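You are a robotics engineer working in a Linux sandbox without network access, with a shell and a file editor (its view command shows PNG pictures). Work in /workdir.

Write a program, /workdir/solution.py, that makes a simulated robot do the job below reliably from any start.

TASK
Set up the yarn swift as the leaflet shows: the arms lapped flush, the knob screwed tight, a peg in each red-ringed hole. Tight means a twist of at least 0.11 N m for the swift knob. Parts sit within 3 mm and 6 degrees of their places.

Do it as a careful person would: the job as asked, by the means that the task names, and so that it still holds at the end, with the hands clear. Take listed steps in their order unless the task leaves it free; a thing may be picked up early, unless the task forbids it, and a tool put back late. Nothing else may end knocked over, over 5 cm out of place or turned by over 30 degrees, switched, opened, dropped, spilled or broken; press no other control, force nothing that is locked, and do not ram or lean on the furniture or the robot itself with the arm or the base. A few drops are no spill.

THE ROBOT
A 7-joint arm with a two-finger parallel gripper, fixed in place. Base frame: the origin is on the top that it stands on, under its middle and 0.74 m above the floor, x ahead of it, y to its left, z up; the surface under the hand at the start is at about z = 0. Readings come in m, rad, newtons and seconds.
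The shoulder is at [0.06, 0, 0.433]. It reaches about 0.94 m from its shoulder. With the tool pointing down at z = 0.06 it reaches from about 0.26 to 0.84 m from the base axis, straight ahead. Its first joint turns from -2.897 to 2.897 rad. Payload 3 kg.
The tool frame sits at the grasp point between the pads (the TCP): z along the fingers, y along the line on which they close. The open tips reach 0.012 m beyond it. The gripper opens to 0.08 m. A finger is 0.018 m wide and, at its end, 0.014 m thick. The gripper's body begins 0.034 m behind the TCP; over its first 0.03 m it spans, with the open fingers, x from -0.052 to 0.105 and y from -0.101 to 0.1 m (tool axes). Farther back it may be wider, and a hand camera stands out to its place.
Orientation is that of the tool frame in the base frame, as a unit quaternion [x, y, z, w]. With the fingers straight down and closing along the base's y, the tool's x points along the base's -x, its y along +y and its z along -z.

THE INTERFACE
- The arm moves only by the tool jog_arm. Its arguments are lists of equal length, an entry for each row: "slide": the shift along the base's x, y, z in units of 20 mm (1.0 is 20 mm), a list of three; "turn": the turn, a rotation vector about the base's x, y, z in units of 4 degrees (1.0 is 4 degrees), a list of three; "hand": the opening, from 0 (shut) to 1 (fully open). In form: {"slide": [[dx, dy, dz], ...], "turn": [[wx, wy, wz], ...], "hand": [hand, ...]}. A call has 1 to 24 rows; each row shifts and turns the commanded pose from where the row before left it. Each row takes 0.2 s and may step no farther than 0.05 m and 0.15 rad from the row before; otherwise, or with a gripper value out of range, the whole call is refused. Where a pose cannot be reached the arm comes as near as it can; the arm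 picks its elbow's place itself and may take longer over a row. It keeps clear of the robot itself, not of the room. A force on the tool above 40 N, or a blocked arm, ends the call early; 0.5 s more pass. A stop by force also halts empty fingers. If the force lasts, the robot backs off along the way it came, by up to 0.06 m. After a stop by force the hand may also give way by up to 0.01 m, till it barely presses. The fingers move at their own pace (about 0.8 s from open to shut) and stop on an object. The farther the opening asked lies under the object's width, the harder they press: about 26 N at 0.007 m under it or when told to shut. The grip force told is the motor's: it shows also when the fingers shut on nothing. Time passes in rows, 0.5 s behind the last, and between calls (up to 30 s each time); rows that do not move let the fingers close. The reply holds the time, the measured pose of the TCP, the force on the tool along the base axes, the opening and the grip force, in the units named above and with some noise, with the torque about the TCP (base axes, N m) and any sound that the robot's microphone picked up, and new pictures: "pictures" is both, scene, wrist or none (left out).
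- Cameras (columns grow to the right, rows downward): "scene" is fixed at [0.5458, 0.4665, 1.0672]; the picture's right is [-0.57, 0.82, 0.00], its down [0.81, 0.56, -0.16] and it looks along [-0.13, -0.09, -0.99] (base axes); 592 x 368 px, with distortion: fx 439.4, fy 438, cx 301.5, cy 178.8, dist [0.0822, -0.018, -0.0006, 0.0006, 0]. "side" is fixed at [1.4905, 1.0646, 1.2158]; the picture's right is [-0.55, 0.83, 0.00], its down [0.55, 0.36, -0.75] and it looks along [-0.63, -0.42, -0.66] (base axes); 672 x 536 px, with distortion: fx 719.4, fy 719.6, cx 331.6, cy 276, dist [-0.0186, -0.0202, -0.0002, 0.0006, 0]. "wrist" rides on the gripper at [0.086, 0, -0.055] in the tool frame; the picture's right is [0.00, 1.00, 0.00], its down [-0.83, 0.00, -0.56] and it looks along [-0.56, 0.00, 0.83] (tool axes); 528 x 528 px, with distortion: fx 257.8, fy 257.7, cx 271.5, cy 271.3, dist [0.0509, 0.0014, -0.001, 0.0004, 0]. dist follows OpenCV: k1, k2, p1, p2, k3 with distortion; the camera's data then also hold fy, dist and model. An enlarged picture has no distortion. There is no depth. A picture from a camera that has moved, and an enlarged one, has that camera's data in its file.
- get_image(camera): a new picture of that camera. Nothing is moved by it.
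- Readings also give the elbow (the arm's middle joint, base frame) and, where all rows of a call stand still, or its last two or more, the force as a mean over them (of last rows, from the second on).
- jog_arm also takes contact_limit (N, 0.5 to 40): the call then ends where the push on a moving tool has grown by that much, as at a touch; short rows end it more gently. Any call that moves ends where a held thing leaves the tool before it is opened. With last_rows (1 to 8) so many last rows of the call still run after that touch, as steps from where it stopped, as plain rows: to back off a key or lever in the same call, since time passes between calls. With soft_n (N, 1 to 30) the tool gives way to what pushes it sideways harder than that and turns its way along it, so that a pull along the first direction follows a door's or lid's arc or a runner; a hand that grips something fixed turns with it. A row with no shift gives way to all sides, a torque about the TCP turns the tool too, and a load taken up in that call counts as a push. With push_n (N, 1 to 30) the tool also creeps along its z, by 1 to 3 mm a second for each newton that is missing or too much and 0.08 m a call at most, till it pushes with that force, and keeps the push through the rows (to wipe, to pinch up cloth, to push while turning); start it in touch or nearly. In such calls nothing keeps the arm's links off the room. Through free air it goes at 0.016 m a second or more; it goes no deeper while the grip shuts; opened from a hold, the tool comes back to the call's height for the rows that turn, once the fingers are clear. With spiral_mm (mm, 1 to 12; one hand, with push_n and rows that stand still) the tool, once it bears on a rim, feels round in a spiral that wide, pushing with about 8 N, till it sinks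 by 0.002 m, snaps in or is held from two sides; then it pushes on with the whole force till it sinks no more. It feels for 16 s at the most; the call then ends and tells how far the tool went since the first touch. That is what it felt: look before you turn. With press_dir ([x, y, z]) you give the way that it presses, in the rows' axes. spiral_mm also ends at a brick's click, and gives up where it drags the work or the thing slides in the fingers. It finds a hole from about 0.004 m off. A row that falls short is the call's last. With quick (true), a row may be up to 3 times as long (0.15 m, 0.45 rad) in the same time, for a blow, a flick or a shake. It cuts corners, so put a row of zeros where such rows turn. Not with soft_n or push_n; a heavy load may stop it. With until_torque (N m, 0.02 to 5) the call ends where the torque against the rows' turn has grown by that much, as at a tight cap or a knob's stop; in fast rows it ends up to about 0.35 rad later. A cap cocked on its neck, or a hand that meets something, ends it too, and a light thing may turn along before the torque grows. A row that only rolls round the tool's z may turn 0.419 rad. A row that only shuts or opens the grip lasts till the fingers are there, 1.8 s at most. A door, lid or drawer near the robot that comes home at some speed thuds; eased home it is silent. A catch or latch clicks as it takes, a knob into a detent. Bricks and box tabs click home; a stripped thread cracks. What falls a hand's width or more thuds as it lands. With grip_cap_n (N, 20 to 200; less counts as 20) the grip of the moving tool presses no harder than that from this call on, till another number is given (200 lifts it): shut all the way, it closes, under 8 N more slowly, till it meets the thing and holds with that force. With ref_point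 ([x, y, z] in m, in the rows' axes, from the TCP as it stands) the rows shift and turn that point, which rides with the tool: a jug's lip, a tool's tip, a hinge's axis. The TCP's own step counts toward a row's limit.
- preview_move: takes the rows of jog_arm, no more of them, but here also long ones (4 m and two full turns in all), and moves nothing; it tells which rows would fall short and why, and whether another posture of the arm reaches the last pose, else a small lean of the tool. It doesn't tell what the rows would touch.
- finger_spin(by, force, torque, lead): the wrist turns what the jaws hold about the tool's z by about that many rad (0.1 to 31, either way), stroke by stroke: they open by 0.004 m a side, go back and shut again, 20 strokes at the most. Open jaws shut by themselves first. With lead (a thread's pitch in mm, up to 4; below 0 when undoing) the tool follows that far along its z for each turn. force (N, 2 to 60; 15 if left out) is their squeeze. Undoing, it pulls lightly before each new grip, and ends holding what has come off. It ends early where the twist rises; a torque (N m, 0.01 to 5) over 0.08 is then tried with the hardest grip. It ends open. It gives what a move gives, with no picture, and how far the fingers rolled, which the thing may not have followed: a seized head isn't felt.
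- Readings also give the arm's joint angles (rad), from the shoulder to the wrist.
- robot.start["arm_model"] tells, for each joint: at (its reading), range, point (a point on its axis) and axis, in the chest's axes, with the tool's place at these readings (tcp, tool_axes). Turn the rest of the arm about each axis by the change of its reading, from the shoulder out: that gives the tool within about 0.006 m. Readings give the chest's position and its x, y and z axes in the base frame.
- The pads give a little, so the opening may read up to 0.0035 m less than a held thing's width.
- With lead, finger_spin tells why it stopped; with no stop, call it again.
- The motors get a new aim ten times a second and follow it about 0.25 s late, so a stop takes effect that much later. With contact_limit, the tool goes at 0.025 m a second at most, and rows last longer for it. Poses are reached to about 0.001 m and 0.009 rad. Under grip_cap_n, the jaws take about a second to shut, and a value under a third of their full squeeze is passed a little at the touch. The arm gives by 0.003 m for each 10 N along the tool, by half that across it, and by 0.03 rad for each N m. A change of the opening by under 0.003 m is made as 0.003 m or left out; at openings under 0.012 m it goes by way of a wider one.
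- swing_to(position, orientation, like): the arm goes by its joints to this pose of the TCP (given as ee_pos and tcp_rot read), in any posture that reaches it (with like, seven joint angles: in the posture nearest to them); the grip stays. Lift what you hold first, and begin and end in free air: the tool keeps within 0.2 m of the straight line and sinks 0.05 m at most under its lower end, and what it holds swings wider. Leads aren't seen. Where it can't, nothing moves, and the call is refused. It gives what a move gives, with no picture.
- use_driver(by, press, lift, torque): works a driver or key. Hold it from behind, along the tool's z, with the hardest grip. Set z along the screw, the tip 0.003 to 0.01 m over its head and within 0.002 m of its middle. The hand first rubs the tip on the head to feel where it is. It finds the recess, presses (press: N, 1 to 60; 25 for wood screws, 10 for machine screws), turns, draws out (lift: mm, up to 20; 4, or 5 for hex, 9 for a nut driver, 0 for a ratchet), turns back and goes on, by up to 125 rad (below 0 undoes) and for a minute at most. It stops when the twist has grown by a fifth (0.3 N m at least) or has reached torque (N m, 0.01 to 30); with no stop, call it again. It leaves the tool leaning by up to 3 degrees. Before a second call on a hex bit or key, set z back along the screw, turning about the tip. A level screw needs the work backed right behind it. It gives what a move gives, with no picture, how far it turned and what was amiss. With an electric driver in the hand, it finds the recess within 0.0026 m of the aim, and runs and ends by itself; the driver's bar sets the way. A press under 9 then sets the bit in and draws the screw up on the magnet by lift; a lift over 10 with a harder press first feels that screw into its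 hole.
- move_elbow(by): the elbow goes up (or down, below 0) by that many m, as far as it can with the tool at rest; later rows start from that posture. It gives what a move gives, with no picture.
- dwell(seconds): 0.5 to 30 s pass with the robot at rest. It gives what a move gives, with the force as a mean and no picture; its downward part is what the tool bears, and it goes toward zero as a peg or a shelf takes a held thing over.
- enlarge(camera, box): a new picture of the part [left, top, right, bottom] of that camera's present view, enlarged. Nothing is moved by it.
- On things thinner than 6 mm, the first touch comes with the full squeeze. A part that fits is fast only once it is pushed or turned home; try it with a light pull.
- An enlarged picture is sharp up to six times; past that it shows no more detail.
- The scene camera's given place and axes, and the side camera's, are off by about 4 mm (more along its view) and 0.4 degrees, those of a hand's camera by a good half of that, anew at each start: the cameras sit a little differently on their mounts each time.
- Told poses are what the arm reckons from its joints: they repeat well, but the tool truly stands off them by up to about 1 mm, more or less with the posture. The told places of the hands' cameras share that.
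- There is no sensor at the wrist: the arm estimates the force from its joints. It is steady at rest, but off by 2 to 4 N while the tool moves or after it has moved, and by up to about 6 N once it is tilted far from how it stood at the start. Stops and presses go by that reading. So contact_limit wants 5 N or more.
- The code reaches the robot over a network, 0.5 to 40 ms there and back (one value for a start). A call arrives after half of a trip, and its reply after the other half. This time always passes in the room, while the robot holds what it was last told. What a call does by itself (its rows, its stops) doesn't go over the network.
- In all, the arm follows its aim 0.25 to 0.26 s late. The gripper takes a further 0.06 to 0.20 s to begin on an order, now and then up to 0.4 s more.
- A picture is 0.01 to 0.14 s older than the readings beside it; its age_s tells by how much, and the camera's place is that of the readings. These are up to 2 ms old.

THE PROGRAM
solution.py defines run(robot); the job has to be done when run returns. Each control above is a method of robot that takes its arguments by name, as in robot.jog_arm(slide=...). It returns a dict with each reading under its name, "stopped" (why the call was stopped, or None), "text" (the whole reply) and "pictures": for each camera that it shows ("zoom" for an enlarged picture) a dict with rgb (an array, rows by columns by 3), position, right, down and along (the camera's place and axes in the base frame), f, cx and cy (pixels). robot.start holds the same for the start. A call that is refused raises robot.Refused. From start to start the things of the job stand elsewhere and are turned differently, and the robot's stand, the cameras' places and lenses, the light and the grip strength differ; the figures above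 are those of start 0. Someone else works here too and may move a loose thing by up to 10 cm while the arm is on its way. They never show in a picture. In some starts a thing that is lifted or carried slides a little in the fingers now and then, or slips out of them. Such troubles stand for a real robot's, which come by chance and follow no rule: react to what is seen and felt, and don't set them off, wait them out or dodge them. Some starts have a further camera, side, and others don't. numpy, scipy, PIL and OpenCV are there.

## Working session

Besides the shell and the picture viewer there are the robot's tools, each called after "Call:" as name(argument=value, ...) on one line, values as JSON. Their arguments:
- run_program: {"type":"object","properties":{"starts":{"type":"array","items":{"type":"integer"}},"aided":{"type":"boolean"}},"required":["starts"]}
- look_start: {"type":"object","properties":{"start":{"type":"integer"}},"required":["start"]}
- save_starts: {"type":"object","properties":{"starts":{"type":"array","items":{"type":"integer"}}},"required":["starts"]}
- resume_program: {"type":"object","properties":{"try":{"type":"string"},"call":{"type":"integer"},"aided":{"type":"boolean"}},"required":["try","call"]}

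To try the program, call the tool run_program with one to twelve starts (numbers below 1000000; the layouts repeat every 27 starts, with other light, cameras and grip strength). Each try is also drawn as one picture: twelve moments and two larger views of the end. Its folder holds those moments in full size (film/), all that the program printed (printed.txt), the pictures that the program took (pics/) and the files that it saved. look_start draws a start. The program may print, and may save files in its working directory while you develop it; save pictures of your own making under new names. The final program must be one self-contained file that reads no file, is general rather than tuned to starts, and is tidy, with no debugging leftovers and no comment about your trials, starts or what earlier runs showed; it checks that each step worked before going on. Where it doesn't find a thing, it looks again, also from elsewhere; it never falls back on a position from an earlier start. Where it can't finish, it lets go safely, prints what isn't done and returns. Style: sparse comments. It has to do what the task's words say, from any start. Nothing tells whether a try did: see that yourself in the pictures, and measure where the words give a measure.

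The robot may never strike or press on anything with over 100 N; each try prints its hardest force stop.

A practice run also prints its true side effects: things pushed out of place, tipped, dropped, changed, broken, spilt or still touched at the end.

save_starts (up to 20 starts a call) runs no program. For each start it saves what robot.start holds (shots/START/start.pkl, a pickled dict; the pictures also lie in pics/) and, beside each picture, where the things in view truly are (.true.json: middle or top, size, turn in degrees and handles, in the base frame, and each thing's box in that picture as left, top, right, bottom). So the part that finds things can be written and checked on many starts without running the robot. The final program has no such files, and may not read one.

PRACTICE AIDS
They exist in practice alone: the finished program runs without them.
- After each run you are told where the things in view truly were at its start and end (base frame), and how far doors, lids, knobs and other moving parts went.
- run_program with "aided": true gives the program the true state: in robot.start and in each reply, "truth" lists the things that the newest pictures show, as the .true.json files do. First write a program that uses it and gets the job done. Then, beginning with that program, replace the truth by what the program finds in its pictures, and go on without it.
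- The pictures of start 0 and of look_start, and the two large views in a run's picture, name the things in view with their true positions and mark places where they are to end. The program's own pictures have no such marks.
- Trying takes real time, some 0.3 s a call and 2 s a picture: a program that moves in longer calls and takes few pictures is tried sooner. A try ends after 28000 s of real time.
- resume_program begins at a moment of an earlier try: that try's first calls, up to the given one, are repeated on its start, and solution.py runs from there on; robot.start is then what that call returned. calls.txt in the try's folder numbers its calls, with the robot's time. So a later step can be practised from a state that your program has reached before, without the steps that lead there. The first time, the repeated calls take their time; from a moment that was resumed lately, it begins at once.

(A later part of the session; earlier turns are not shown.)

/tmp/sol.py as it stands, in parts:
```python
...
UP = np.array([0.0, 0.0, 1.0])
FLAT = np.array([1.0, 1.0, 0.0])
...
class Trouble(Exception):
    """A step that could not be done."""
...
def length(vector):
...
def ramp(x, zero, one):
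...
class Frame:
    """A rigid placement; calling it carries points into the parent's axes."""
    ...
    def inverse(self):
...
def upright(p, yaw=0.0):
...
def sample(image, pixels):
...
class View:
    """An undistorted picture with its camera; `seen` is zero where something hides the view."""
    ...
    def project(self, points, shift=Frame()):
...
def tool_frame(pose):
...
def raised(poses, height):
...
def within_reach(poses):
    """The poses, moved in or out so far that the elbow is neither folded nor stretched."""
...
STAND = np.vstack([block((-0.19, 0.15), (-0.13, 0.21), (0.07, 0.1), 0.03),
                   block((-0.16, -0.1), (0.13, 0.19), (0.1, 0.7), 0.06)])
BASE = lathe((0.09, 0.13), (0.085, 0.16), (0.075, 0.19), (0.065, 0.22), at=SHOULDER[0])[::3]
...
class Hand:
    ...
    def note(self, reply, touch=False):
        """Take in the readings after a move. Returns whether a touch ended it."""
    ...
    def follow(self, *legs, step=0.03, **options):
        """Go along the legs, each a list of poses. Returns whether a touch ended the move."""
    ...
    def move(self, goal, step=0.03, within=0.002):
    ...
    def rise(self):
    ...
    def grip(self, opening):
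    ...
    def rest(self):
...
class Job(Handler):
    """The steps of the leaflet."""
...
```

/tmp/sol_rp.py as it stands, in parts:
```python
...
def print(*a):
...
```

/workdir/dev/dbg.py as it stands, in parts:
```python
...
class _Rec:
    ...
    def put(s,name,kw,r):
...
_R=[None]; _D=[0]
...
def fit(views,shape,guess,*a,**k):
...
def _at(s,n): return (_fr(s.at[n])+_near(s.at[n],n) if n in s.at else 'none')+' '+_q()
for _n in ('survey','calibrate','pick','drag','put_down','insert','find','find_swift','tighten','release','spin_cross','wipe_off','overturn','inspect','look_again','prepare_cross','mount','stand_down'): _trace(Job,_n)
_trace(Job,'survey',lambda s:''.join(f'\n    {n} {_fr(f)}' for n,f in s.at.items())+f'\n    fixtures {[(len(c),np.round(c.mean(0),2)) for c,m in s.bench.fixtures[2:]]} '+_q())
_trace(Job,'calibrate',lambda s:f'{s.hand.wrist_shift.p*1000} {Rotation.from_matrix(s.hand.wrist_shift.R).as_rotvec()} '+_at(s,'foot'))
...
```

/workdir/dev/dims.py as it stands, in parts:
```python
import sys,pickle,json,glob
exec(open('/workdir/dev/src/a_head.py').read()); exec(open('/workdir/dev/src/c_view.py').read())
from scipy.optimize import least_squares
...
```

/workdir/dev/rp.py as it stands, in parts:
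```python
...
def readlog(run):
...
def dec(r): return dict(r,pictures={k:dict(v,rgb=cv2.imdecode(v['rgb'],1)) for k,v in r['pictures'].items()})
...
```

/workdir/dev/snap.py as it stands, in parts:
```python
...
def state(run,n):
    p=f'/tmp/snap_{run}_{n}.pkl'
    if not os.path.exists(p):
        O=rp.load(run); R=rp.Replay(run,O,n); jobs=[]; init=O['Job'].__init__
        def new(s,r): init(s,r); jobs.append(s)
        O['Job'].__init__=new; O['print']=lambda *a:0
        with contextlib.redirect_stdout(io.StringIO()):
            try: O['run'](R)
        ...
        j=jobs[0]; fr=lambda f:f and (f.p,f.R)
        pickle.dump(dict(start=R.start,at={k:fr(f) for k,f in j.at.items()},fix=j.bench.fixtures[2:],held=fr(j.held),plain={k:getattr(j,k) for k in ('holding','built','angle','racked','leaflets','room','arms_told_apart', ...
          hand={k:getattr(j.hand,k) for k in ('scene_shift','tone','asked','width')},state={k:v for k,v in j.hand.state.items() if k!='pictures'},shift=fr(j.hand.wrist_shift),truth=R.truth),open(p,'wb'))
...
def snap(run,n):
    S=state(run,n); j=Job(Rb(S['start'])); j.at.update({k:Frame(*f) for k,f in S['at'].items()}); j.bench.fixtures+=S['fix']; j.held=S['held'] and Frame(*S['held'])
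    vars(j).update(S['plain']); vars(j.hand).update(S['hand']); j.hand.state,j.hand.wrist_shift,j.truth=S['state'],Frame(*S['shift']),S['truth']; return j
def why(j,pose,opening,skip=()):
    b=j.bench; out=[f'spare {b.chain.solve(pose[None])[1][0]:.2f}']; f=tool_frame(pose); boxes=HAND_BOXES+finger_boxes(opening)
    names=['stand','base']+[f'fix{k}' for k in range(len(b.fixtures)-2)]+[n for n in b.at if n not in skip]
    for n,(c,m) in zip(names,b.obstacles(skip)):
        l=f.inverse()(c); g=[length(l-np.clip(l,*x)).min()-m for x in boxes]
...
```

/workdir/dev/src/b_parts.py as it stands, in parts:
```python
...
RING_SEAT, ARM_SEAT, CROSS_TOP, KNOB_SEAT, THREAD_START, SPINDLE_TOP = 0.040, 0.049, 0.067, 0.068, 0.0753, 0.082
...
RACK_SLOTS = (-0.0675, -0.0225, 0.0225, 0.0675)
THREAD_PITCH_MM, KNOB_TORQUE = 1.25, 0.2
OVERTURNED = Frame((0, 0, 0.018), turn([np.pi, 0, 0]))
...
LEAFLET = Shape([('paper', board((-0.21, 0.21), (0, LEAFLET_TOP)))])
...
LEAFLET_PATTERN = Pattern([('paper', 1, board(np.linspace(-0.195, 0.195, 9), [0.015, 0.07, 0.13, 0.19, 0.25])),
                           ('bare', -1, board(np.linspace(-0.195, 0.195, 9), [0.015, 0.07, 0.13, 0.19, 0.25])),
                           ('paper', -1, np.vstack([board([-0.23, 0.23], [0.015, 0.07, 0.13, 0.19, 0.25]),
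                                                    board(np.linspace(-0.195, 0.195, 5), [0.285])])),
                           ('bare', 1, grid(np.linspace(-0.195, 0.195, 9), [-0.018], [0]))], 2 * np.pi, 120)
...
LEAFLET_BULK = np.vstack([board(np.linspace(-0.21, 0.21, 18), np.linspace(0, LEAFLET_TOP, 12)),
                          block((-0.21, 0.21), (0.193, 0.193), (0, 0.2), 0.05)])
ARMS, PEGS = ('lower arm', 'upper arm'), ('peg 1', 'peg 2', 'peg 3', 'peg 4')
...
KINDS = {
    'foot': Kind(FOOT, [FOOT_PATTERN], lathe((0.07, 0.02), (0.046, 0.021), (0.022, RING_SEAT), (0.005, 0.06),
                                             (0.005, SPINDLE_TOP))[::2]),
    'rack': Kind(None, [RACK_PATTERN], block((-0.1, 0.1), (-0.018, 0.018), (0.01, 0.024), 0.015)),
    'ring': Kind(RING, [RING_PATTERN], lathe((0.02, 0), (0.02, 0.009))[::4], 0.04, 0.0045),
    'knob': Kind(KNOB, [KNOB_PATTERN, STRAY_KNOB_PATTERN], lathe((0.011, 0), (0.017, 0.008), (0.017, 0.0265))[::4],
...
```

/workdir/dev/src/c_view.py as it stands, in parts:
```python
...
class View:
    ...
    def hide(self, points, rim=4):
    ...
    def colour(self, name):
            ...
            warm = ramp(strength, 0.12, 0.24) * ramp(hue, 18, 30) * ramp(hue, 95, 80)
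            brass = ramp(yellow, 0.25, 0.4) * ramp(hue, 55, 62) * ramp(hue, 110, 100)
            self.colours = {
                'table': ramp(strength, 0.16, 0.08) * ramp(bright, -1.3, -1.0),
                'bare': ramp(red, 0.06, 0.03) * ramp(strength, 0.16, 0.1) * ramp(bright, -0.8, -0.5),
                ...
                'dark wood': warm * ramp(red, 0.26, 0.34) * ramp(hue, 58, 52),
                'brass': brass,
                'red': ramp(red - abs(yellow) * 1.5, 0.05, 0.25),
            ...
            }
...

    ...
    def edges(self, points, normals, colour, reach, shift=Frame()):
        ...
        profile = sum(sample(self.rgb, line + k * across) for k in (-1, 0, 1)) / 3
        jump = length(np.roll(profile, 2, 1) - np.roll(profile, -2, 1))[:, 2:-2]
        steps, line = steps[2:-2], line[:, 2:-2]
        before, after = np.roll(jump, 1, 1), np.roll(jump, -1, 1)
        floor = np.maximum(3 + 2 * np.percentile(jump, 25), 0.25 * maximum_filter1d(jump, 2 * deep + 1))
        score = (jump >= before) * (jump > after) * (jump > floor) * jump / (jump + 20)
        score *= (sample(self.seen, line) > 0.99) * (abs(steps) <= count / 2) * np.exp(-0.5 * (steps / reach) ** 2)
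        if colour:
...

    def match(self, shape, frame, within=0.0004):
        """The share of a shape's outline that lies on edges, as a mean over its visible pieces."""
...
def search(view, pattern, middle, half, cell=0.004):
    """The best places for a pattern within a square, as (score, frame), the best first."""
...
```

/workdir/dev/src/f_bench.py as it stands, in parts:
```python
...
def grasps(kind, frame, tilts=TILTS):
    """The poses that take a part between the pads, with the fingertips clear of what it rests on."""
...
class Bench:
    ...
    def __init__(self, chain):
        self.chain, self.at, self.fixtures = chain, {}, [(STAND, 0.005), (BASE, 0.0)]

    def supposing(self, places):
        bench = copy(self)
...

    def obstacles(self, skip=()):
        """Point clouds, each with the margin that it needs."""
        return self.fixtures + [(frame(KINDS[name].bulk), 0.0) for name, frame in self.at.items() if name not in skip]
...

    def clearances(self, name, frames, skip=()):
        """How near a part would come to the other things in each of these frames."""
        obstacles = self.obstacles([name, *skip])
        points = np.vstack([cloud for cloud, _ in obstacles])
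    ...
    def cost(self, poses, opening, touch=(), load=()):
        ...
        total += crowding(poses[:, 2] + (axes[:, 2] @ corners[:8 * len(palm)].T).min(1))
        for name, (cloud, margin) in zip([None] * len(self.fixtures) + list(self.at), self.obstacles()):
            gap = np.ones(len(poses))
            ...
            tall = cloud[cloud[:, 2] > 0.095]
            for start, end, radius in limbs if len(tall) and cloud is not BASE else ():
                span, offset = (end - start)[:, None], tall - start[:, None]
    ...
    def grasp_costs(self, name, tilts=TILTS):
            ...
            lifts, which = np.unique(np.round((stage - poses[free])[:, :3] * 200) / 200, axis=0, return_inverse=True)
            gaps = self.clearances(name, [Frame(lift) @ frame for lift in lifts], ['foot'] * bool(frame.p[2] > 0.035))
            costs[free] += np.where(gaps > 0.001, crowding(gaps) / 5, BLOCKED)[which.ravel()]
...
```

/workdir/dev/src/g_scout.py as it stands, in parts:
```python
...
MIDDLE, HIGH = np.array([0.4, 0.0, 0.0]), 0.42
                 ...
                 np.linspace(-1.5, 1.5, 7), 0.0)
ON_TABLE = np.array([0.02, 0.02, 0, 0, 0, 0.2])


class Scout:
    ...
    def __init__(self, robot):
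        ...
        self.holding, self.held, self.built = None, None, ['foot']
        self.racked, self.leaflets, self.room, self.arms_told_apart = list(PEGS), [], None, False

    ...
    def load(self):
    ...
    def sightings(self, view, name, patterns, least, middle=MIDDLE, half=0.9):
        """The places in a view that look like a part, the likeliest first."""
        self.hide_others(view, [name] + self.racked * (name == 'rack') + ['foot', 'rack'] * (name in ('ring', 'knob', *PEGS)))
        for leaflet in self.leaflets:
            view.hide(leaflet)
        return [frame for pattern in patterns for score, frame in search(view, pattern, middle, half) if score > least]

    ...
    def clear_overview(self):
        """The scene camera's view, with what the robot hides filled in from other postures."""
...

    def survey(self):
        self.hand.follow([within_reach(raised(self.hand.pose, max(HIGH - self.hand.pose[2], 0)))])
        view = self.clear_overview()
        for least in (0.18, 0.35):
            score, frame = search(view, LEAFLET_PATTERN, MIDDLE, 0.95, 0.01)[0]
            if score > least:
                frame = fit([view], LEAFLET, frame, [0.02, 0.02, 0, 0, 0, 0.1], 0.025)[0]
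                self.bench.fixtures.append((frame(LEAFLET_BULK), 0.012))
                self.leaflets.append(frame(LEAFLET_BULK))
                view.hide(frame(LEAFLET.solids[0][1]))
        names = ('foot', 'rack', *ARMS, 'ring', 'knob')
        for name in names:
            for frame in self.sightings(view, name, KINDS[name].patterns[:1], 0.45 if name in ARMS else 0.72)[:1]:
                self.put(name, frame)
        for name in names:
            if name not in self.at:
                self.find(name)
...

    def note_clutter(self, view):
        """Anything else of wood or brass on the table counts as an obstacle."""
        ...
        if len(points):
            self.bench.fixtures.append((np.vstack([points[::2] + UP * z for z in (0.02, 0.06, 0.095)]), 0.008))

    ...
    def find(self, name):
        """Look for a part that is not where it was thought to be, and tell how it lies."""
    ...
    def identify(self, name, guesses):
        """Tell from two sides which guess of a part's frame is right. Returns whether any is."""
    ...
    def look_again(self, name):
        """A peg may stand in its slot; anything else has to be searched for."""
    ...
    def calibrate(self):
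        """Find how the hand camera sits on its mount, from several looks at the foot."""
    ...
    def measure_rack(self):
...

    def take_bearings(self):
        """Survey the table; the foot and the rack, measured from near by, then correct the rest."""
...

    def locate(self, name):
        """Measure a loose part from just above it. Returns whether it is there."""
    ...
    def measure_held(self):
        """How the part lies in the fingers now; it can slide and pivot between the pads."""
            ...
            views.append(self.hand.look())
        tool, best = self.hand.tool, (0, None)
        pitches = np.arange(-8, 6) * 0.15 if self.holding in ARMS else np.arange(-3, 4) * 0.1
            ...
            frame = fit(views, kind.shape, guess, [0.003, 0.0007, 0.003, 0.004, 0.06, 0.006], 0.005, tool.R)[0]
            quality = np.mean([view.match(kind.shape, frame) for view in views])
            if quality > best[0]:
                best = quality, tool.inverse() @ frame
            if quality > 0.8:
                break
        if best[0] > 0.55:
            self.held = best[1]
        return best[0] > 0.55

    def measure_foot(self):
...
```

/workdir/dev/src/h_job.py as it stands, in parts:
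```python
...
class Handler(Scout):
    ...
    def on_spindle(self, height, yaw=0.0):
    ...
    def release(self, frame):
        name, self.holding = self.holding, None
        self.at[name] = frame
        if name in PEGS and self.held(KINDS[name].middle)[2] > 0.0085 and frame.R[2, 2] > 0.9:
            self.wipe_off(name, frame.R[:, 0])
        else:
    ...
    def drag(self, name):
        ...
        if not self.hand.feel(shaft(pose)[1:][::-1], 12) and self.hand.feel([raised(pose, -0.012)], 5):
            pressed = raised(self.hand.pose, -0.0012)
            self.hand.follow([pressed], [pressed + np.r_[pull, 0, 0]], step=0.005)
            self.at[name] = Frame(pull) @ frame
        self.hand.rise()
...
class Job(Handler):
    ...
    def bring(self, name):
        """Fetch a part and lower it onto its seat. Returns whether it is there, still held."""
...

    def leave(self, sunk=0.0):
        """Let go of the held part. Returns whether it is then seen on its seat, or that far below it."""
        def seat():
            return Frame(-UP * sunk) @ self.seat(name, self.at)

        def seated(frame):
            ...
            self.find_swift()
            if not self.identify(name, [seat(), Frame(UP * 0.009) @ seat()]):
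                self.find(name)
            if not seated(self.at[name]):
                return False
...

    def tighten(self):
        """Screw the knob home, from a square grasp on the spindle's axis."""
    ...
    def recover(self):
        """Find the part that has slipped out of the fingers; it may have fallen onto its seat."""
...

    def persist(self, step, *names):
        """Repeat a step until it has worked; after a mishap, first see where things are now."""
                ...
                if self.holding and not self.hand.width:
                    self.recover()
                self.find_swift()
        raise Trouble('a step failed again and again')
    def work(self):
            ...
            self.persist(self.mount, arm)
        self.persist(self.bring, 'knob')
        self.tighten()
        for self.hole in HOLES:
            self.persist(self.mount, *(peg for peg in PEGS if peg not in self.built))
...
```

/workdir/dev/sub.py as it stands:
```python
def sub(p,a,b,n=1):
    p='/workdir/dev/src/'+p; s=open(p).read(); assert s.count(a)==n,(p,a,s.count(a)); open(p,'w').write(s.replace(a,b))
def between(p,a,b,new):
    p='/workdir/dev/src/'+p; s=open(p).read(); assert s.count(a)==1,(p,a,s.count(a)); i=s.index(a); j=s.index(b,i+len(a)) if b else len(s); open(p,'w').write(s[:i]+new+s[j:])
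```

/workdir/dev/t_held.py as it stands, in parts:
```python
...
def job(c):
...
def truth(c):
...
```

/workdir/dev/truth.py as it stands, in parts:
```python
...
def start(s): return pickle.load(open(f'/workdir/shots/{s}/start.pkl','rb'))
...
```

```bash
cd /workdir/dev; cp -r src src_v2; cat > p.py <<'E'
from sub import *
# glint, sharp edges
sub('c_view.py',"""            brass = ramp(yellow, 0.25, 0.4) * ramp(hue, 55, 62) * ramp(hue, 110, 100)
""","""            brass = ramp(yellow, 0.25, 0.4) * ramp(hue, 55, 62) * ramp(hue, 110, 100)
            glint = ramp(yellow, 0.08, 0.16) * ramp(self.rgb[..., :2].min(2), 225, 245)
""")
sub('c_view.py',"'brass': brass,","'brass': np.maximum(brass, glint),")
sub('c_view.py',"""        jump = length(np.roll(profile, 2, 1) - np.roll(profile, -2, 1))[:, 2:-2]
""","""        jump, slope = (length(np.roll(profile, k, 1) - np.roll(profile, -k, 1))[:, 2:-2] for k in (2, 8))
""")
sub('c_view.py',"""(jump > floor) * jump / (jump + 20)
""","""(jump > floor) * jump / (jump + 20) * ramp(jump / (slope + 1), 0.3, 0.42)
""")
# named fixtures
between('f_bench.py',"        self.chain, self.at, self.fixtures = chain","    def supposing","""        self.chain, self.at, self.fixtures = chain, {}, {'stand': (STAND, 0.005), 'base': (BASE, 0.0)}

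""")
between('f_bench.py',"""        \"\"\"Point clouds, each""","    def clearances","""        \"\"\"Point clouds by name, each with the margin that it needs.\"\"\"
        parts = {name: (frame(KINDS[name].bulk), 0.0) for name, frame in self.at.items()}
        return {name: obstacle for name, obstacle in {**self.fixtures, **parts}.items() if name not in skip}

    def gap(self, points):
        return np.min([cKDTree(cloud).query(points)[0] - margin for cloud, margin in self.obstacles().values()], axis=0)

""")
sub('f_bench.py',"obstacles = self.obstacles([name, *skip])","obstacles = self.obstacles([name, *skip]).values()")
sub('f_bench.py',"for name, (cloud, margin) in zip([None] * len(self.fixtures) + list(self.at), self.obstacles()):","for name, (cloud, margin) in self.obstacles().items():")
sub('f_bench.py',"if len(tall) and cloud is not BASE else","if len(tall) and name != 'base' else")
sub('f_bench.py',"['foot'] * bool(frame.p[2] > 0.035))","['stand'] + ['foot'] * bool(frame.p[2] > 0.035))")
# survey
sub('g_scout.py',"self.racked, self.leaflets, self.room, self.arms_told_apart = list(PEGS), [], None, False","self.racked, self.room, self.arms_told_apart = list(PEGS), None, False")
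sub('g_scout.py',"""        for leaflet in self.leaflets:
            view.hide(leaflet)
""","""        for leaflet in LEAFLETS & self.bench.fixtures.keys():
            view.hide(self.bench.fixtures[leaflet][0])
""")
sub('g_scout.py',"ON_TABLE = np.array([0.02, 0.02, 0, 0, 0, 0.2])\n","ON_TABLE = np.array([0.02, 0.02, 0, 0, 0, 0.2])\nLEAFLETS = ('leaflet', 'second leaflet')\n")
between('g_scout.py',"    def survey(self):","    def note_clutter","""    def survey(self):
        \"\"\"Note what the scene camera shows. Returns its view.\"\"\"
        self.hand.follow([within_reach(raised(self.hand.pose, max(HIGH - self.hand.pose[2], 0)))])
        view = self.clear_overview()
        for name, least in zip(LEAFLETS, (0.18, 0.35)):
            score, frame = search(view, LEAFLET_PATTERN, MIDDLE, 0.95, 0.01)[0]
            if score > least:
                frame = fit([view], LEAFLET, frame, [0.02, 0.02, 0, 0, 0, 0.1], 0.025)[0]
                self.bench.fixtures[name] = frame(LEAFLET_BULK), 0.012
                view.hide(frame(LEAFLET.solids[0][1]))
        for name in ('foot', 'rack', *LOOSE):
            for frame in self.sightings(view, name, KINDS[name].patterns[:1], 0.45 if name in ARMS else 0.72)[:1]:
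                self.put(name, frame)
        return view

""")
sub('g_scout.py',"self.bench.fixtures.append((np.vstack([points[::2] + UP * z for z in (0.02, 0.06, 0.095)]), 0.008))","self.bench.fixtures['clutter'] = np.vstack([points[::2] + UP * z for z in (0.02, 0.06, 0.095)]), 0.008")
between('g_scout.py',"    def take_bearings(self):","    def locate(self, name):","""    def find_missing(self, *names):
        for name in names:
            if name not in self.at:
                self.find(name)

    def take_bearings(self):
        \"\"\"Survey the table; the foot and the rack, measured from near by, then correct the rest.\"\"\"
        view = self.survey()
        self.find_missing('foot', 'rack')
        rough = dict(self.at)
        self.calibrate()
        self.measure_rack()
        offsets = [self.at[name].p - rough[name].p for name in ('foot', 'rack')]
        offset = np.mean([offset for offset in offsets if length(offset) < 0.02] or [np.zeros(3)], axis=0)
        self.hand.scene_shift, view.camera = offset, Frame(offset) @ view.camera
        self.at.update({name: Frame(offset) @ frame for name, frame in self.at.items() if name in LOOSE})
        self.bench.fixtures.update({name: (cloud + offset, margin)
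                                    for name, (cloud, margin) in self.bench.fixtures.items() if name in LEAFLETS})
        self.find_missing(*LOOSE)
        self.at.update(zip(ARMS, sorted((self.at[arm] for arm in ARMS), key=lambda arm: length(arm.p - self.at['foot'].p))))
        self.note_clutter(view)
        self.room = Delaunay(np.vstack([frame(KINDS[name].bulk) for name, frame in self.at.items()])[:, :2])

""")
sub('g_scout.py',"LEAFLETS = ('leaflet', 'second leaflet')","LEAFLETS, LOOSE = ('leaflet', 'second leaflet'), (*ARMS, 'ring', 'knob')")
sub('g_scout.py',"""            quality = np.mean([view.match(kind.shape, frame) for view in views])
            if quality > best[0]:
                best = quality, tool.inverse() @ frame
            if quality > 0.8:
                break
        if best[0] > 0.55:
            self.held = best[1]
        return best[0] > 0.55
""","""            quality, held = np.mean([view.match(kind.shape, frame) for view in views]), tool.inverse() @ frame
            slide = length((held(kind.middle) - self.held(kind.middle)) * [1, 1, 0.4]) * (self.holding not in ARMS)
            if quality > 0.55 and quality - 20 * slide > best[0]:
                best = quality - 20 * slide, held
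            if best[0] > 0.75:
                break
        self.held = best[1]
        return best[0] > 0
""")
sub('g_scout.py',"tool, best = self.hand.tool, (0, None)","tool, best = self.hand.tool, (0, self.held)")
# drag
sub('h_job.py',"""            pressed = raised(self.hand.pose, -0.0012)
            self.hand.follow([pressed], [pressed + np.r_[pull, 0, 0]], step=0.005)
""","""            self.hand.follow([self.hand.pose] * 3, [self.hand.pose + np.r_[pull, 0, 0]], step=0.005, push_n=7, press_dir=[0, 0, -1])
""")
# knob
sub('h_job.py',"""    def leave(self, sunk=0.0):
        \"\"\"Let go of the held part. Returns whether it is then seen on its seat, or that far below it.\"\"\"
        def seat():
            return Frame(-UP * sunk) @ self.seat(name, self.at)
""","""    def leave(self):
        \"\"\"Let go of the held part. Returns whether it is then seen on its seat.\"\"\"
        def seat():
            return self.seat(name, self.at)
""")
sub('h_job.py',"""            if not self.identify(name, [seat(), Frame(UP * 0.009) @ seat()]):
                self.find(name)
""","""            self.track_down(name, seat().p)
""")
between('h_job.py',"    def tighten(self):","    def persist(","""    def screw_on(self):
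        \"\"\"Bring the knob and screw it down the whole thread, from a square grasp on the spindle's axis.\"\"\"
        if not self.bring('knob'):
            return False
        kind, pose, seat = KINDS['knob'], self.hand.pose, self.seat('knob', self.at)
        square = np.r_[grasps(kind, seat, [0.0])[0, :3], pose[3], 0]
        self.hand.width, self.holding, self.at['knob'] = 0.0, None, seat
        if length((pose - square) * [1, 1, 0.5, 0, 0.06]) > 0.002:
            self.hand.grip(kind.opening)
            self.hand.move(square, step=0.008, within=0.0005)
        travel, thread = 0.0, THREAD_START - KNOB_SEAT
        for _ in range(5):
            reply = self.hand.robot.finger_spin(by=25, force=15, torque=KNOB_TORQUE, lead=THREAD_PITCH * 1000)
            self.hand.note(reply, touch=True)
            travel += THREAD_PITCH * reply['fingers rolled'] / (2 * np.pi)
            tight = 'torque asked for' in (reply['stopped'] or '')
            if tight or not travel:
                break
        self.hand.grip(kind.opening)
        self.hand.rise()
        if not tight:
            self.track_down('knob', seat.p)
            return False
        if travel < 0.85 * thread:
            raise Trouble('the knob jams before it is down')
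        self.at['knob'] = self.on_spindle(KNOB_SEAT)
        self.built.append('knob')
        return True

    def track_down(self, name, point):
        \"\"\"Find a part that was last near this point; it may lie on its seat.\"\"\"
        seat, self.at[name] = self.seat(name, self.at), upright(point * FLAT)
        if length((point - seat.p) * FLAT) > 0.03 or not self.identify(name, [seat, Frame(UP * 0.009) @ seat]):
            self.look_again(name)

""")
sub('h_job.py',"""                    self.recover()
""","""                    name, self.holding = self.holding, None
                    self.hand.grip(KINDS[name].opening)
                    self.track_down(name, (tool_frame(self.hand.pose) @ self.held)(KINDS[name].centre))
""")
sub('h_job.py',"""        self.persist(self.bring, 'knob')
        self.tighten()
""","""        self.persist(self.screw_on)
""")
sub('b_parts.py',"THREAD_PITCH_MM, KNOB_TORQUE = 1.25, 0.2","THREAD_PITCH, KNOB_TORQUE = 0.00125, 0.2")
E
python3 p.py; sed -i "s/'tighten'/'screw_on','track_down'/; s/for c,m in s.bench.fixtures\[2:\]/for c,m in list(s.bench.fixtures.values())[2:]/" dbg.py
python3 - <<'E'
s=open('/workdir/dev/snap.py').read()
s=s.replace("fix=j.bench.fixtures[2:]","fix=j.bench.fixtures").replace("'racked','leaflets',","'racked',")
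s=s.replace("j.bench.fixtures+=S['fix'];","F=S['fix']; F=F if isinstance(F,dict) else dict(zip(('leaflet','second leaflet','clutter'),[f for f in F if f[0] is not None and not np.allclose(f[0][0],STAND[0]) and not np.allclose(f[0][0],BASE[0])])); j.bench.fixtures.update(F);")
s=s.replace("""    names=['stand','base']+[f'fix{k}' for k in range(len(b.fixtures)-2)]+[n for n in b.at if n not in skip]
    for n,(c,m) in zip(names,b.obstacles(skip)):""","""    for n,(c,m) in b.obstacles(skip).items():""")
open('/workdir/dev/snap.py','w').write(s)
E
ls /tmp/held | wc -l; OMP_NUM_THREADS=1 python3 t_held.py knob,ring,peg,arm 2>&1 | tail -40
```

```text
18
/workdir/dev/t_held.py:22: RuntimeWarning: invalid value encountered in arccos
  out.append((c['run'],c['n1'],c['name'],ok,(t-b(ctr))*1e3,tilt,(a(ctr)-t)*1e3,(j.held(ctr)-t)*1e3,np.degrees(np.arccos((tool@j.held.R)[2,2])),np.degrees(upright_tilt(j.held)-upright_tilt(b))))
/workdir/dev/t_held.py:22: RuntimeWarning: invalid value encountered in arccos
  out.append((c['run'],c['n1'],c['name'],ok,(t-b(ctr))*1e3,tilt,(a(ctr)-t)*1e3,(j.held(ctr)-t)*1e3,np.degrees(np.arccos((tool@j.held.R)[2,2])),np.degrees(upright_tilt(j.held)-upright_tilt(b))))
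023_start1 144 upper arm True slid [-7.1 -0.4 18.9] 32 tilt 32 31 old err [-0.7  0.2 -0.2] new [-3.5  0.2 -2. ]
023_start1 284 peg 2 True slid [-0.1 -0.4  9. ] 1 tilt 1 1 old err [-0.7  0.  -0.2] new [-0.7  0.  -0.3]
023_start11 74 ring True slid [0.6 0.2 3.7] -0 tilt 1 1 old err [ 0.1 -0.2 -0.4] new [ 0.1 -0.2 -0.4]
023_start21 72 ring True slid [-0.5 -0.4  4.4] -0 tilt 0 0 old err [ 0.9  0.2 -0.9] new [ 0.9  0.2 -0.9]
023_start21 148 lower arm True slid [ 0.5  0.3 -0.9] 0 tilt 0 0 old err [-1.2 -0.5  0.9] new [-1.2 -0.5  0.9]
023_start22 102 lower arm True slid [ 1.  -0.9 -0.9] 0 tilt 0 0 old err [-1.3  1.1  0.7] new [-1.3  1.1  0.7]
023_start22 225 peg 4 True slid [ 0.8 -0.5  1.1] -0 tilt 0 0 old err [-1.4  0.6 -0.7] new [-1.4  0.6 -0.7]
023_start22 259 peg 3 True slid [ 0.6 -1.1  0.9] -0 tilt 0 0 old err [-1.4  1.2 -0.6] new [-1.4  1.2 -0.6]
023_start22 293 peg 2 True slid [ 0.2 -1.   0.3] -0 tilt 0 0 old err [-1.1  1.2  0.2] new [-1.1  1.2  0.2]
023_start23 139 lower arm True slid [-6.8 -0.3 19.1] 31 tilt 31 31 old err [ 0.4  0.3 -0.2] new [ 0.4  0.3 -0.2]
023_start23 183 upper arm True slid [ 0.5 -0.5  3.7] 7 tilt 7 7 old err [-1.1  0.6  0.7] new [-1.1  0.6  0.7]
023_start23 221 knob True slid [1.4 0.2 1.7] -3 tilt 0 3 old err [-1.8 -0.  -1.1] new [-1.8 -0.  -1.1]
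023_start24 108 lower arm True slid [-1.4 -0.3  9.3] 17 tilt 16 17 old err [-0.5  0.3  0.4] new [-0.5  0.3  0.4]
028_start11 319 knob True slid [ 1.3 -0.1  0.7] -0 tilt 0 0 old err [-1.4  0.1 -0.9] new [-1.4  0.1 -0.9]
028_start11 465 peg 4 True slid [1.  0.4 0.8] 0 tilt 0 0 old err [-1.6 -0.4 -0.6] new [-1.6 -0.4 -0.6]
028_start15 339 peg 2 True slid [-3.7  0.   8.1] 10 tilt 11 10 old err [-1.4 -0.2 -1.3] new [-1.4 -0.2 -1.3]
028_start21 112 ring True slid [0.3 0.2 2.2] -1 tilt 0 0 old err [0.3 0.  0.1] new [0.3 0.  0.1]
028_start21 244 upper arm True slid [ 1.3 -0.7 -0.8] 0 tilt 0 0 old err [-1.4  1.1  0.2] new [-1.4  1.1  0.2]
028_start34 110 lower arm True slid [-1.2  0.   3.2] 3 tilt 3 3 old err [0.6 0.1 0. ] new [0.6 0.1 0. ]
028_start34 120 lower arm True slid [ 0.  -0.5  2.9] 2 tilt 2 2 old err [-0.4  0.4  0. ] new [-0.4  0.4  0. ]
028_start38 152 upper arm True slid [-1.3  0.8  6.3] 11 tilt 11 11 old err [-0.4 -0.7 -0. ] new [-0.4 -0.7 -0. ]
028_start48 172 upper arm True slid [-0.3  0.2  2.7] 2 tilt 2 2 old err [ 0.  -0.2  0.8] new [ 0.  -0.2  0.8]
028_start48 347 peg 4 True slid [-3.3  0.2  9.2] -9 tilt 9 9 old err [-0.5 -0.1 -2.9] new [-0.5 -0.1 -0.4]
028_start48 352 peg 4 True slid [ 0.5 -0.   2.6] 1 tilt 2 1 old err [-0.4 -0.  -1.8] new [-0.4 -0.  -1.8]
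150 rms old [10.   4.6  7.7] new [7.7 4.6 5.2]
```

```bash
cd /workdir/dev; cat > p.py <<'E'
from sub import *
sub('g_scout.py',"if best[0] > 0.75:\n                break","if quality > 0.85:\n                break")
E
python3 p.py; cat > q.py <<'E'
import sys; sys.argv=['','']
from t_held import *
np.set_printoptions(precision=2)
old=View.match; Q=[]
def m(s,sh,f,*a):
    r=old(s,sh,f,*a); Q.append((round(r,2),f)); return r
View.match=m
for run,n in (('023_start1',144),('023_start23',139),('023_start24',108),('028_start38',152),('028_start38',192)):
    c=[c for c in pickle.load(open(f'/tmp/held/{run}.pkl','rb')) if c['n1']==n][0]; Q.clear(); j=job(c); j.measure_held(); t,tilt=truth(c)
    k=2 if 'arm' in c['name'] else 1
    print(run,[(float(round(np.mean([q[0] for q in Q[i:i+k]]),2)),float(round(1e3*length((j.hand.tool.inverse()@Q[i][1])(UP*.009)-t),1))) for i in range(0,len(Q),k)])
E
OMP_NUM_THREADS=1 python3 q.py
```

```text
023_start1 [(0.38, 8.0), (0.74, 10.1), (0.07, 23.9), (0.38, 7.4), (0.76, 4.0), (0.02, 28.3), (0.74, 3.2), (0.06, 8.9), (0.9, 0.5)]
023_start23 [(0.2, 13.3), (0.48, 5.8), (0.15, 30.5), (0.28, 5.6), (0.9, 0.5)]
023_start24 [(0.28, 11.6), (0.95, 0.7)]
028_start38 [(0.96, 0.8)]
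028_start38 [(0.72, 3.5), (0.72, 3.5), (0.72, 3.5), (0.66, 14.3), (0.72, 3.5), (0.71, 7.4), (0.63, 14.3), (0.57, 22.5), (0.37, 4.8), (0.66, 13.5), (0.06, 11.1), (0.65, 14.4), (0.63, 17.7), (0.58, 22.3), (0.0, 14.1), (0.58, 20.8), (0.57, 22.4), (0.57, 22.4), (0.14, 28.5), (0.66, 25.3), (0.23, 45.7)]
```

```bash
cd /workdir/dev; ls /workdir/shots | wc -l; ls /workdir/shots | tr '\n' ' '; ls /workdir/shots/0 /workdir/shots/0/pics; cat > t_spot.py <<'E'
import sys,glob,pickle,json,numpy as np,build
from multiprocessing import Pool
G=build.load(); globals().update(G)
np.set_printoptions(precision=3,suppress=True,linewidth=190)
class Rb:
    def __init__(s,st): s.start=st
    def get_image(s,camera): return s.start
KEY={'foot':'swift foot','rack':'yarn peg','ring':'thrust ring','knob':'swift knob','lower arm':'swift arm','upper arm':'swift arm'}
def one(d):
    st=pickle.load(open(d+'/start.pkl','rb')); j=Job(Rb(st)); j.clear_overview=j.hand.overview; j.hand.follow=lambda *a:0
    T=json.load(open(glob.glob(d+'/pics/*scene.true.json')[0])); T=T if isinstance(T,list) else T.get('things',T)
    v=j.survey(); out=[]
    for n,k in KEY.items():
        P=np.array([t['centre'] for t in T if t['name']==k])
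        if not len(P): continue
        if n=='rack': P=P.mean(0)[None]
        seen=sample(v.seen,v.project(P)[None]).min()>.9
        if n not in j.at: out.append(f'{n}:miss{"" if seen else "(hidden)"}')
        elif length((P-j.at[n].p)*FLAT).min()>.03: out.append(f'{n}:WRONG{j.at[n].p[:2]}{"" if seen else "(hidden)"}')
    return d.split('/')[-1],out
if __name__=='__main__':
    D=[d for d in sorted(glob.glob('/workdir/shots/*'),key=lambda d:int(d.split('/')[-1])) if len(sys.argv)<2 or int(sys.argv[1])<=int(d.split('/')[-1])]
    R=Pool(2).map(one,D,1); print(len(R),' | '.join(f'{n} {" ".join(o)}' for n,o in R if o))
E
pkill -f h_held; time OMP_NUM_THREADS=1 python3 t_spot.py
```

```text
39
0 1 10 11 12 13 14 15 16 17 18 19 2 20 21 22 23 24 25 26 27 28 29 3 30 31 32 33 34 35 36 37 38 39 4 5 6 8 9 /workdir/shots/0:
pics
start.pkl

/workdir/shots/0/pics:
000_scene.json
000_scene.png
000_scene.true.json
000_side.json
000_side.png
000_side.true.json
000_wrist.json
000_wrist.png
000_wrist.true.jsonmultiprocessing.pool.RemoteTraceback: 
"""
Traceback (most recent call last):
  File "/workdir/dev/t_spot.py", line 11, in one
    T=json.load(open(glob.glob(d+'/pics/*scene.true.json')[0])); T=T if isinstance(T,list) else T.get('things',T)
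                     ~~~~~~~~~~~~~~~~~~~~~~~~~~~~~~~~~~~~~^^^
IndexError: list index out of range
"""

The above exception was the direct cause of the following exception:

Traceback (most recent call last):
  File "/workdir/dev/t_spot.py", line 23, in <module>
    R=Pool(2).map(one,D,1); print(len(R),' | '.join(f'{n} {" ".join(o)}' for n,o in R if o))
IndexError: list index out of range

real	0m38.599s
user	1m12.835s
sys	0m2.980s
```

```bash
cd /workdir/dev; cat x_flip.py; echo ------; cat x_peg.py; sed -i "s/T=json.load(open(glob.glob(d+'\/pics\/\*scene.true.json')\[0\])); /F=glob.glob(d+'\/pics\/*scene.true.json'); T=json.load(open(F[0])) if F else []; /" t_spot.py
```

```text
def run(robot):
    j=Job(robot); h=j.hand
    def tr(tag):
        robot.dwell(seconds=.5); r=robot.get_image(camera='side')
        print(tag,np.round(h.pose,3),h.state['opening'],h.state['finger_force'],[(t['centre'],t['yaw'],t['tilt']) for t in r['truth'] if t['name']=='swift arm'][:1])
    f=upright((.558,.277,0),np.radians(110)); j.at['lower arm']=f
    for opening in (0.0,0.0285):
        pose=poses_of(f((.17,0,.0145)),np.radians(110+180),0.)
        h.asked=.05; h.swing(glide(h.pose,raised(pose,.1))); h.move(pose,step=.01); h.grip(opening); tr('grip')
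        for z in (.05,.15,.25,.36,.42):
            th=np.arcsin(min(z/.36,1)); p=raised(pose,z); p[:3]+=heading(pose[3])*.36*(1-np.cos(th))*(z<.3); h.move(p,step=.015); tr(z)
        for t in (.7,0,-.7,0,.7):
            p[4]=t; h.move(p); tr(t)
        for z in (.36,.3,.2,.1,.03,.0):
            th=np.arcsin(min(z/.36,1)); p=raised(pose,z); p[4]=.7*z/.36; h.move(p,step=.01); tr(z)
        h.grip(.05); tr('open'); h.move(raised(pose,.1))
        r=robot.get_image(camera='side'); t=[t for t in r['truth'] if t['name']=='swift arm'][0]
        if length((np.array(t['centre'])-f.p)[:2])>.01: break
------

def run(robot):
    foot=[x for x in robot.start['truth'] if 'foot' in x['name']][0]['centre']
    a=(np.array(foot)-robot.start['ee_pos'])*FLAT; a/=length(a); t=np.cross(UP,a)
    def go(da=0,dt=0,dz=0,op=0.05,n=3,rot=(0,0,0),tag=''):
        d=a*da+t*dt+UP*dz
        r=robot.jog_arm(slide=[(d/20/n).tolist()]*n,turn=[(np.array(rot)/4/n).tolist()]*n,hand=[op/0.08]*n)
        T=r.get('truth') or []
        p=min([x for x in T if 'peg' in x['name']],key=lambda x:length(np.array(x['centre'])-r['ee_pos'])); rel=(np.array(p['centre'])-r['ee_pos'])*1000
        print(da,dt,dz,op,'->',r['opening'],r['wrist_force'],'rel',round(rel@a),round(rel@t),round(rel[2]),'tilt',p['tilt'],[(x['centre'],x['tilt']) for x in T if 'foot' in x['name']])
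    go(); go(); go(da=7); go(da=7); go(da=-14); go(da=-7); go(da=-7); go(da=14); go(dz=30)
```

Call:
save_starts(starts=[1000,1001,1002,1003,1004,1005,1007,1008,1009,1010,1011,1012,1013,1014,1015,1016,1017,1018,1019,1020])

```text
shots/1000: start.pkl, pics/000_scene.true.json, pics/000_wrist.true.json, pics/000_side.true.json
shots/1001: start.pkl, pics/000_scene.true.json, pics/000_wrist.true.json, pics/000_side.true.json
shots/1002: start.pkl, pics/000_scene.true.json, pics/000_wrist.true.json, pics/000_side.true.json
shots/1003: start.pkl, pics/000_scene.true.json, pics/000_wrist.true.json, pics/000_side.true.json
shots/1004: start.pkl, 
shots/1005: start.pkl, pics/000_scene.true.json, pics/000_wrist.true.json, pics/000_side.true.json
shots/1007: start.pkl, pics/000_scene.true.json, pics/000_wrist.true.json, pics/000_side.true.json
shots/1008: start.pkl, 
shots/1009: start.pkl, 
shots/1010: start.pkl, pics/000_scene.true.json, pics/000_wrist.true.json, pics/000_side.true.json
shots/1011: start.pkl, pics/000_scene.true.json, pics/000_wrist.true.json, pics/000_side.true.json
shots/1012: start.pkl, pics/000_scene.true.json, pics/000_wrist.true.json, pics/000_side.true.json
shots/1013: start.pkl, pics/000_scene.true.json, pics/000_wrist.true.json, pics/000_side.true.json
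shots/1014: start.pkl, pics/000_scene.true.json, pics/000_wrist.true.json, pics/000_side.true.json
shots/1015: start.pkl, pics/000_scene.true.json, pics/000_wrist.true.json, pics/000_side.true.json
shots/1016: start.pkl, 
shots/1017: start.pkl, pics/000_scene.true.json, pics/000_wrist.true.json, pics/000_side.true.json
shots/1018: start.pkl, pics/000_scene.true.json, pics/000_wrist.true.json, pics/000_side.true.json
shots/1019: start.pkl, pics/000_scene.true.json, pics/000_wrist.true.json, pics/000_side.true.json
shots/1020: start.pkl, pics/000_scene.true.json, pics/000_wrist.true.json, pics/000_side.true.json
```

```bash
cd /workdir/dev; cat >> dbg.py <<'E'
def _dump(j):
    fr=lambda f:f and (f.p,f.R)
    return dict(start={k:v for k,v in _R[0].start.items() if k!='pictures'},at={k:fr(f) for k,f in j.at.items()},fix=j.bench.fixtures,held=fr(j.held),plain={k:getattr(j,k) for k in ('holding','built','angle','racked','room','arms_told_apart','hole')},
          hand={k:getattr(j.hand,k) for k in ('scene_shift','tone','asked','width')},state={k:v for k,v in j.hand.state.items() if k!='pictures'},shift=fr(j.hand.wrist_shift),truth=_R[0].truth)
def _keep(name):
    old=getattr(Job,name)
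    def new(s,*a):
        if type(_R[0]).__name__!='Replay':
            with open('states.pkl','ab') as f: _pk.dump((_R[0].n,name,_dump(s)),f)
        return old(s,*a)
    setattr(Job,name,new)
for _n in ('persist','pick','insert','put_down','drag','track_down','overturn'): _keep(_n)
E
python3 - <<'E'
s=open('/workdir/dev/snap.py').read()
s=s.replace("""    p=f'/tmp/snap_{run}_{n}.pkl'
""","""    p=f'/tmp/snap_{run}_{n}.pkl'; q=f'/workdir/runs/{run}/states.pkl'
    if os.path.exists(q):
        f=open(q,'rb')
        while f.peek(1):
            m,_,S=pickle.load(f)
            if m==n: return dict(S,start=rp.dec(rp.readlog(run)[0][2]))
""")
open('/workdir/dev/snap.py','w').write(s)
E
cat > mkres.py <<'E'
"""mkres.py RUN N CODE : debug solution that resumes RUN after call N with the job's state, and runs CODE (j = job)"""
import sys,pickle,base64,zlib,build,snap,numpy as np
run,n,code=sys.argv[1],int(sys.argv[2]),sys.argv[3]
j=snap.snap(run,n); S=dict(snap.state(run,n)); S['fix']=j.bench.fixtures; st=dict(S['start']); st['pictures']={'wrist':dict(st['pictures']['wrist'],rgb=[0]*len(st['pictures']['wrist']['rgb']))}; S['start']=st
blob=base64.b64encode(zlib.compress(pickle.dumps(S))).decode()
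open('/workdir/solution.py','w').write(build.src+open('dbg.py').read()+f'''
def _run(robot):
    import base64,zlib
    S=_pk.loads(zlib.decompress(base64.b64decode("{blob}"))); now=robot.start; robot.start=S['start']; robot.n={n}; robot.truth=S['truth']
    j=Job(robot); j.at.update({{k:Frame(*f) for k,f in S['at'].items()}}); j.bench.fixtures.update(S['fix']); j.held=S['held'] and Frame(*S['held'])
    vars(j).update(S['plain']); vars(j.hand).update(S['hand']); j.hand.state,j.hand.wrist_shift=S['state'],Frame(*S['shift']); h=j.hand
    exec({code!r},dict(globals(),j=j,h=h,robot=robot))
''')
E
python3 mkres.py 028_start1 133 "j.drag('upper arm'); j.drag('upper arm'); j.persist(j.mount,'upper arm')"; (OMP_NUM_THREADS=1 python3 t_spot.py > /tmp/spot.txt 2>&1 &)
```

```text
(no output)
```

Call:
resume_program(try="028_start1", call=133, aided=true)

```text
start 1: the program ran to its end; ended at 209 s after 12 calls; force stops 1, the hardest at 40 N; side effects: swift arm1 is still touched; picture: runs/030_start1/film.png
truly, at the start (base frame, m): swift foot middle [0.563, 0.069, 0.041], turned -87.0 degrees; thrust ring middle [0.653, 0.329, 0.005], turned 136.0 degrees; swift arm middle [0.346, -0.088, 0.009], turned 123.0 degrees; swift arm middle [0.265, -0.192, 0.009], turned 147.0 degrees; yarn peg middle [0.631, 0.207, 0.057], turned 45.0 degrees; yarn peg middle [0.663, 0.239, 0.057], turned 45.0 degrees; yarn peg middle [0.695, 0.271, 0.057], turned 45.0 degrees; yarn peg middle [0.726, 0.303, 0.057], turned 45.0 degrees; swift knob middle [0.717, 0.17, 0.014], turned 177.0 degrees
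truly, at the end (base frame, m): swift foot middle [0.563, 0.069, 0.041], turned -87.0 degrees; thrust ring middle [0.563, 0.069, 0.045], turned 126.0 degrees; swift arm middle [0.563, 0.069, 0.058], turned 83.0 degrees; swift arm middle [0.266, -0.192, 0.009], turned 147.0 degrees; yarn peg middle [0.631, 0.207, 0.057], turned 45.0 degrees; yarn peg middle [0.663, 0.239, 0.057], turned 45.0 degrees; yarn peg middle [0.695, 0.271, 0.057], turned 45.0 degrees; yarn peg middle [0.726, 0.303, 0.057], turned 45.0 degrees; swift knob middle [0.717, 0.17, 0.014], turned 177.0 degrees
Mishap('the arm was stopped: stopped in row 6: the force on the tool passed its limit at 40 N (the readings are from after the stop); the commanded pose is now the measured one')
```

```bash
cd /workdir/runs; cut -c1-200 029_start1/log.txt; cat /tmp/spot.txt
```

```text
59 2 rack:miss(hidden) | 14 foot:miss(hidden) | 16 rack:miss(hidden) ring:miss(hidden) | 18 rack:miss | 20 upper arm:miss(hidden) | 21 rack:miss | 22 foot:miss(hidden) ring:miss(hidden) | 23 upper arm:miss(hidden) | 34 ring:miss(hidden) | 39 upper arm:miss(hidden) | 1002 foot:miss(hidden) | 1003 rack:miss ring:miss(hidden) | 1011 rack:miss | 1019 upper arm:miss(hidden) | 1020 foot:miss(hidden) rack:miss(hidden) knob:miss(hidden)cut: 029_start1/log.txt: No such file or directory
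```

```bash
cd /workdir/runs; cut -c1-230 030_start1/log.txt | head -20; cd ../dev; cat > q.py <<'E'
import rp,numpy as np
L=rp.readlog('030_start1')
for name,kw,r in L[8:11]:
    print(name,{k:(np.round(np.array(v),3).tolist()[:12] if k in('slide',) else v if k not in('hand','turn') else v[0]) for k,v in kw.items()}); print(r['text'][:900]); print()
E
python3 q.py
```

```text
> drag['upper arm'] #133 t0
   #142 t207.2 jog_arm [0.2649, -0.1918, 0.0301] F [-1.7, -0.9, 1.5] op 0.0 stopped in row 6: the force on the tool changed by as much as was asked; the commanded pos []  
   #143 t208.8 jog_arm [0.2737, -0.1969, 0.0304] F [0.5, -2.0, -2.8] op 0.0 stopped in row 6: the force on the tool passed its limit at 40 N (the readings are from af []  
~~~~~~~~~~^^^^^^^^^^^^^^^^^^^^^^^^^^^^^^^^^^^^^^^^^^^^^^^^^^^^^^^^^^^^^^^^^^^^^^^^^^^^^^^^^^^^^^^^^^^^^^^^^^^^^^^^
  File "solution.py", line 646, in follow
    if self.jog(rows[first:first + 24], **options):
       ~~~~~~~~^^^^^^^^^^^^^^^^^^^^^^^^^^^^^^^^^^^
  File "solution.py", line 621, in jog
    return self.note(reply, 'contact_limit' in options)
           ~~~~~~~~~^^^^^^^^^^^^^^^^^^^^^^^^^^^^^^^^^^^
  File "solution.py", line 611, in note
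    raise Mishap(f'the arm was stopped: {reply["stopped"]}')
<run_path>.Mishap: the arm was stopped: stopped in row 6: the force on the tool passed its limit at 40 N (the readings are from after the stop); the commanded pose is now the measured one

[('yarn peg', [0.631, 0.207, 0.057], 0), ('yarn peg', [0.663, 0.239, 0.057], 0), ('yarn peg', [0.695, 0.271, 0.057], 0), ('yarn peg', [0.726, 0.303, 0.057], 0), ('thrust ring', [0.563, 0.069, 0.045], 0), ('swift arm', [0.563, 0.06
calls 145 t 208.8 cpu 10
jog_arm {'slide': [[-0.093, 0.09, -0.137], [-0.091, 0.085, -0.144], [-0.091, 0.085, -0.144], [-0.091, 0.085, -0.144], [-0.091, 0.085, -0.144], [-0.08, 0.075, -0.156], [-0.076, 0.071, -0.16], [-0.076, 0.071, -0.16], [-0.076, 0.071, -0.16], [-0.075, 0.07, -0.161], [-0.048, 0.045, -0.179], [-0.048, 0.045, -0.179]], 'turn': [0.06391287222106455, -0.00383624835947183, 0.025161607072838123], 'hand': 0.0, 'contact_limit': 12}
t: 205.5
ee_pos: [0.265, -0.1913, 0.0447]
tcp_rot: [0.866, -0.501, 0.001, 0.002]
wrist_force: [-0.9, -1.0, 2.0]
mean force: [-1.05, -1.11, 1.86]
torque: [0.05, -0.13, 0.14]
opening: 0.0
finger_force: 34.5
joint angles: [-0.73, 0.63, -0.024, 2.878, -0.03, -0.37, -2.813]
elbow: [0.247, -0.1701, 0.64]
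joints allow a turn about the tool's z of: [5.934, -1.745]
chest position: [-0.0001, -0.0, 0.4329]
chest axes: [[1.0, 0.0, 0.0], [0.0, 1.0, 0.0], [0.0, 0.0, 1.0]]

jog_arm {'slide': [[-0.001, -0.002, -0.191], [-0.001, -0.002, -0.191], [-0.001, -0.002, -0.191], [-0.001, -0.002, -0.191], [-0.001, -0.002, -0.191], [-0.001, -0.002, -0.191], [-0.001, -0.002, -0.191], [0.0, 0.0, 0.0], [0.0, 0.0, 0.0]], 'turn': [0.02418662294833689, -0.026732271691867662, 0.0035945192241008212], 'hand': 0.0, 'contact_limit': 5}
t: 207.2
ee_pos: [0.2649, -0.1918, 0.0301]
tcp_rot: [0.866, -0.501, -0.002, -0.002]
wrist_force: [-1.7, -0.9, 1.5]
torque: [0.06, -0.17, 0.05]
opening: 0.0
finger_force: 34.6
joint angles: [-0.74, 0.691, -0.023, 2.845, -0.045, -0.391, -2.806]
elbow: [0.2551, -0.1799, 0.6238]
joints allow a turn about the tool's z of: [5.934, -1.745]
chest position: [-0.0001, -0.0, 0.4329]
chest axes: [[1.0, 0.0, 0.0], [0.0, 1.0, 0.0], [0.0, 0.0, 1.0]]
stopped in row 6: the force on the tool changed by as much as was asked; the commanded pose now lies on the row's line, as far along as the tool got

jog_arm {'slide': [[0.0, 0.0, 0.0], [0.0, 0.0, 0.0], [0.217, -0.125, 0.0], [0.217, -0.125, 0.0], [0.217, -0.125, 0.0], [0.217, -0.125, 0.0], [0.217, -0.125, 0.0], [0.217, -0.125, 0.0], [0.217, -0.125, 0.0], [0.217, -0.125, 0.0], [0.217, -0.125, 0.0], [0.217, -0.125, 0.0]], 'turn': [-0.010414602934177007, 0.018112022592622658, -6.071320716089951e-11], 'hand': 0.0, 'push_n': 7, 'press_dir': [0, 0, -1]}
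t: 208.8
ee_pos: [0.2737, -0.1969, 0.0304]
tcp_rot: [0.865, -0.501, -0.001, -0.001]
wrist_force: [0.5, -2.0, -2.8]
torque: [0.17, -0.13, 0.15]
opening: 0.0
finger_force: 0.0
joint angles: [-0.73, 0.684, -0.023, 2.824, -0.044, -0.363, -2.798]
elbow: [0.2549, -0.1771, 0.626]
joints allow a turn about the tool's z of: [5.934, -1.92]
chest position: [-0.0001, -0.0, 0.4329]
chest axes: [[1.0, 0.0, 0.0], [0.0, 1.0, 0.0], [0.0, 0.0, 1.0]]
stops so far: 1, the hardest at 40 N
stopped in row 6: the force on the tool passed its limit at 40 N (the readings are from after the stop); the commanded pose is now the measured one
```

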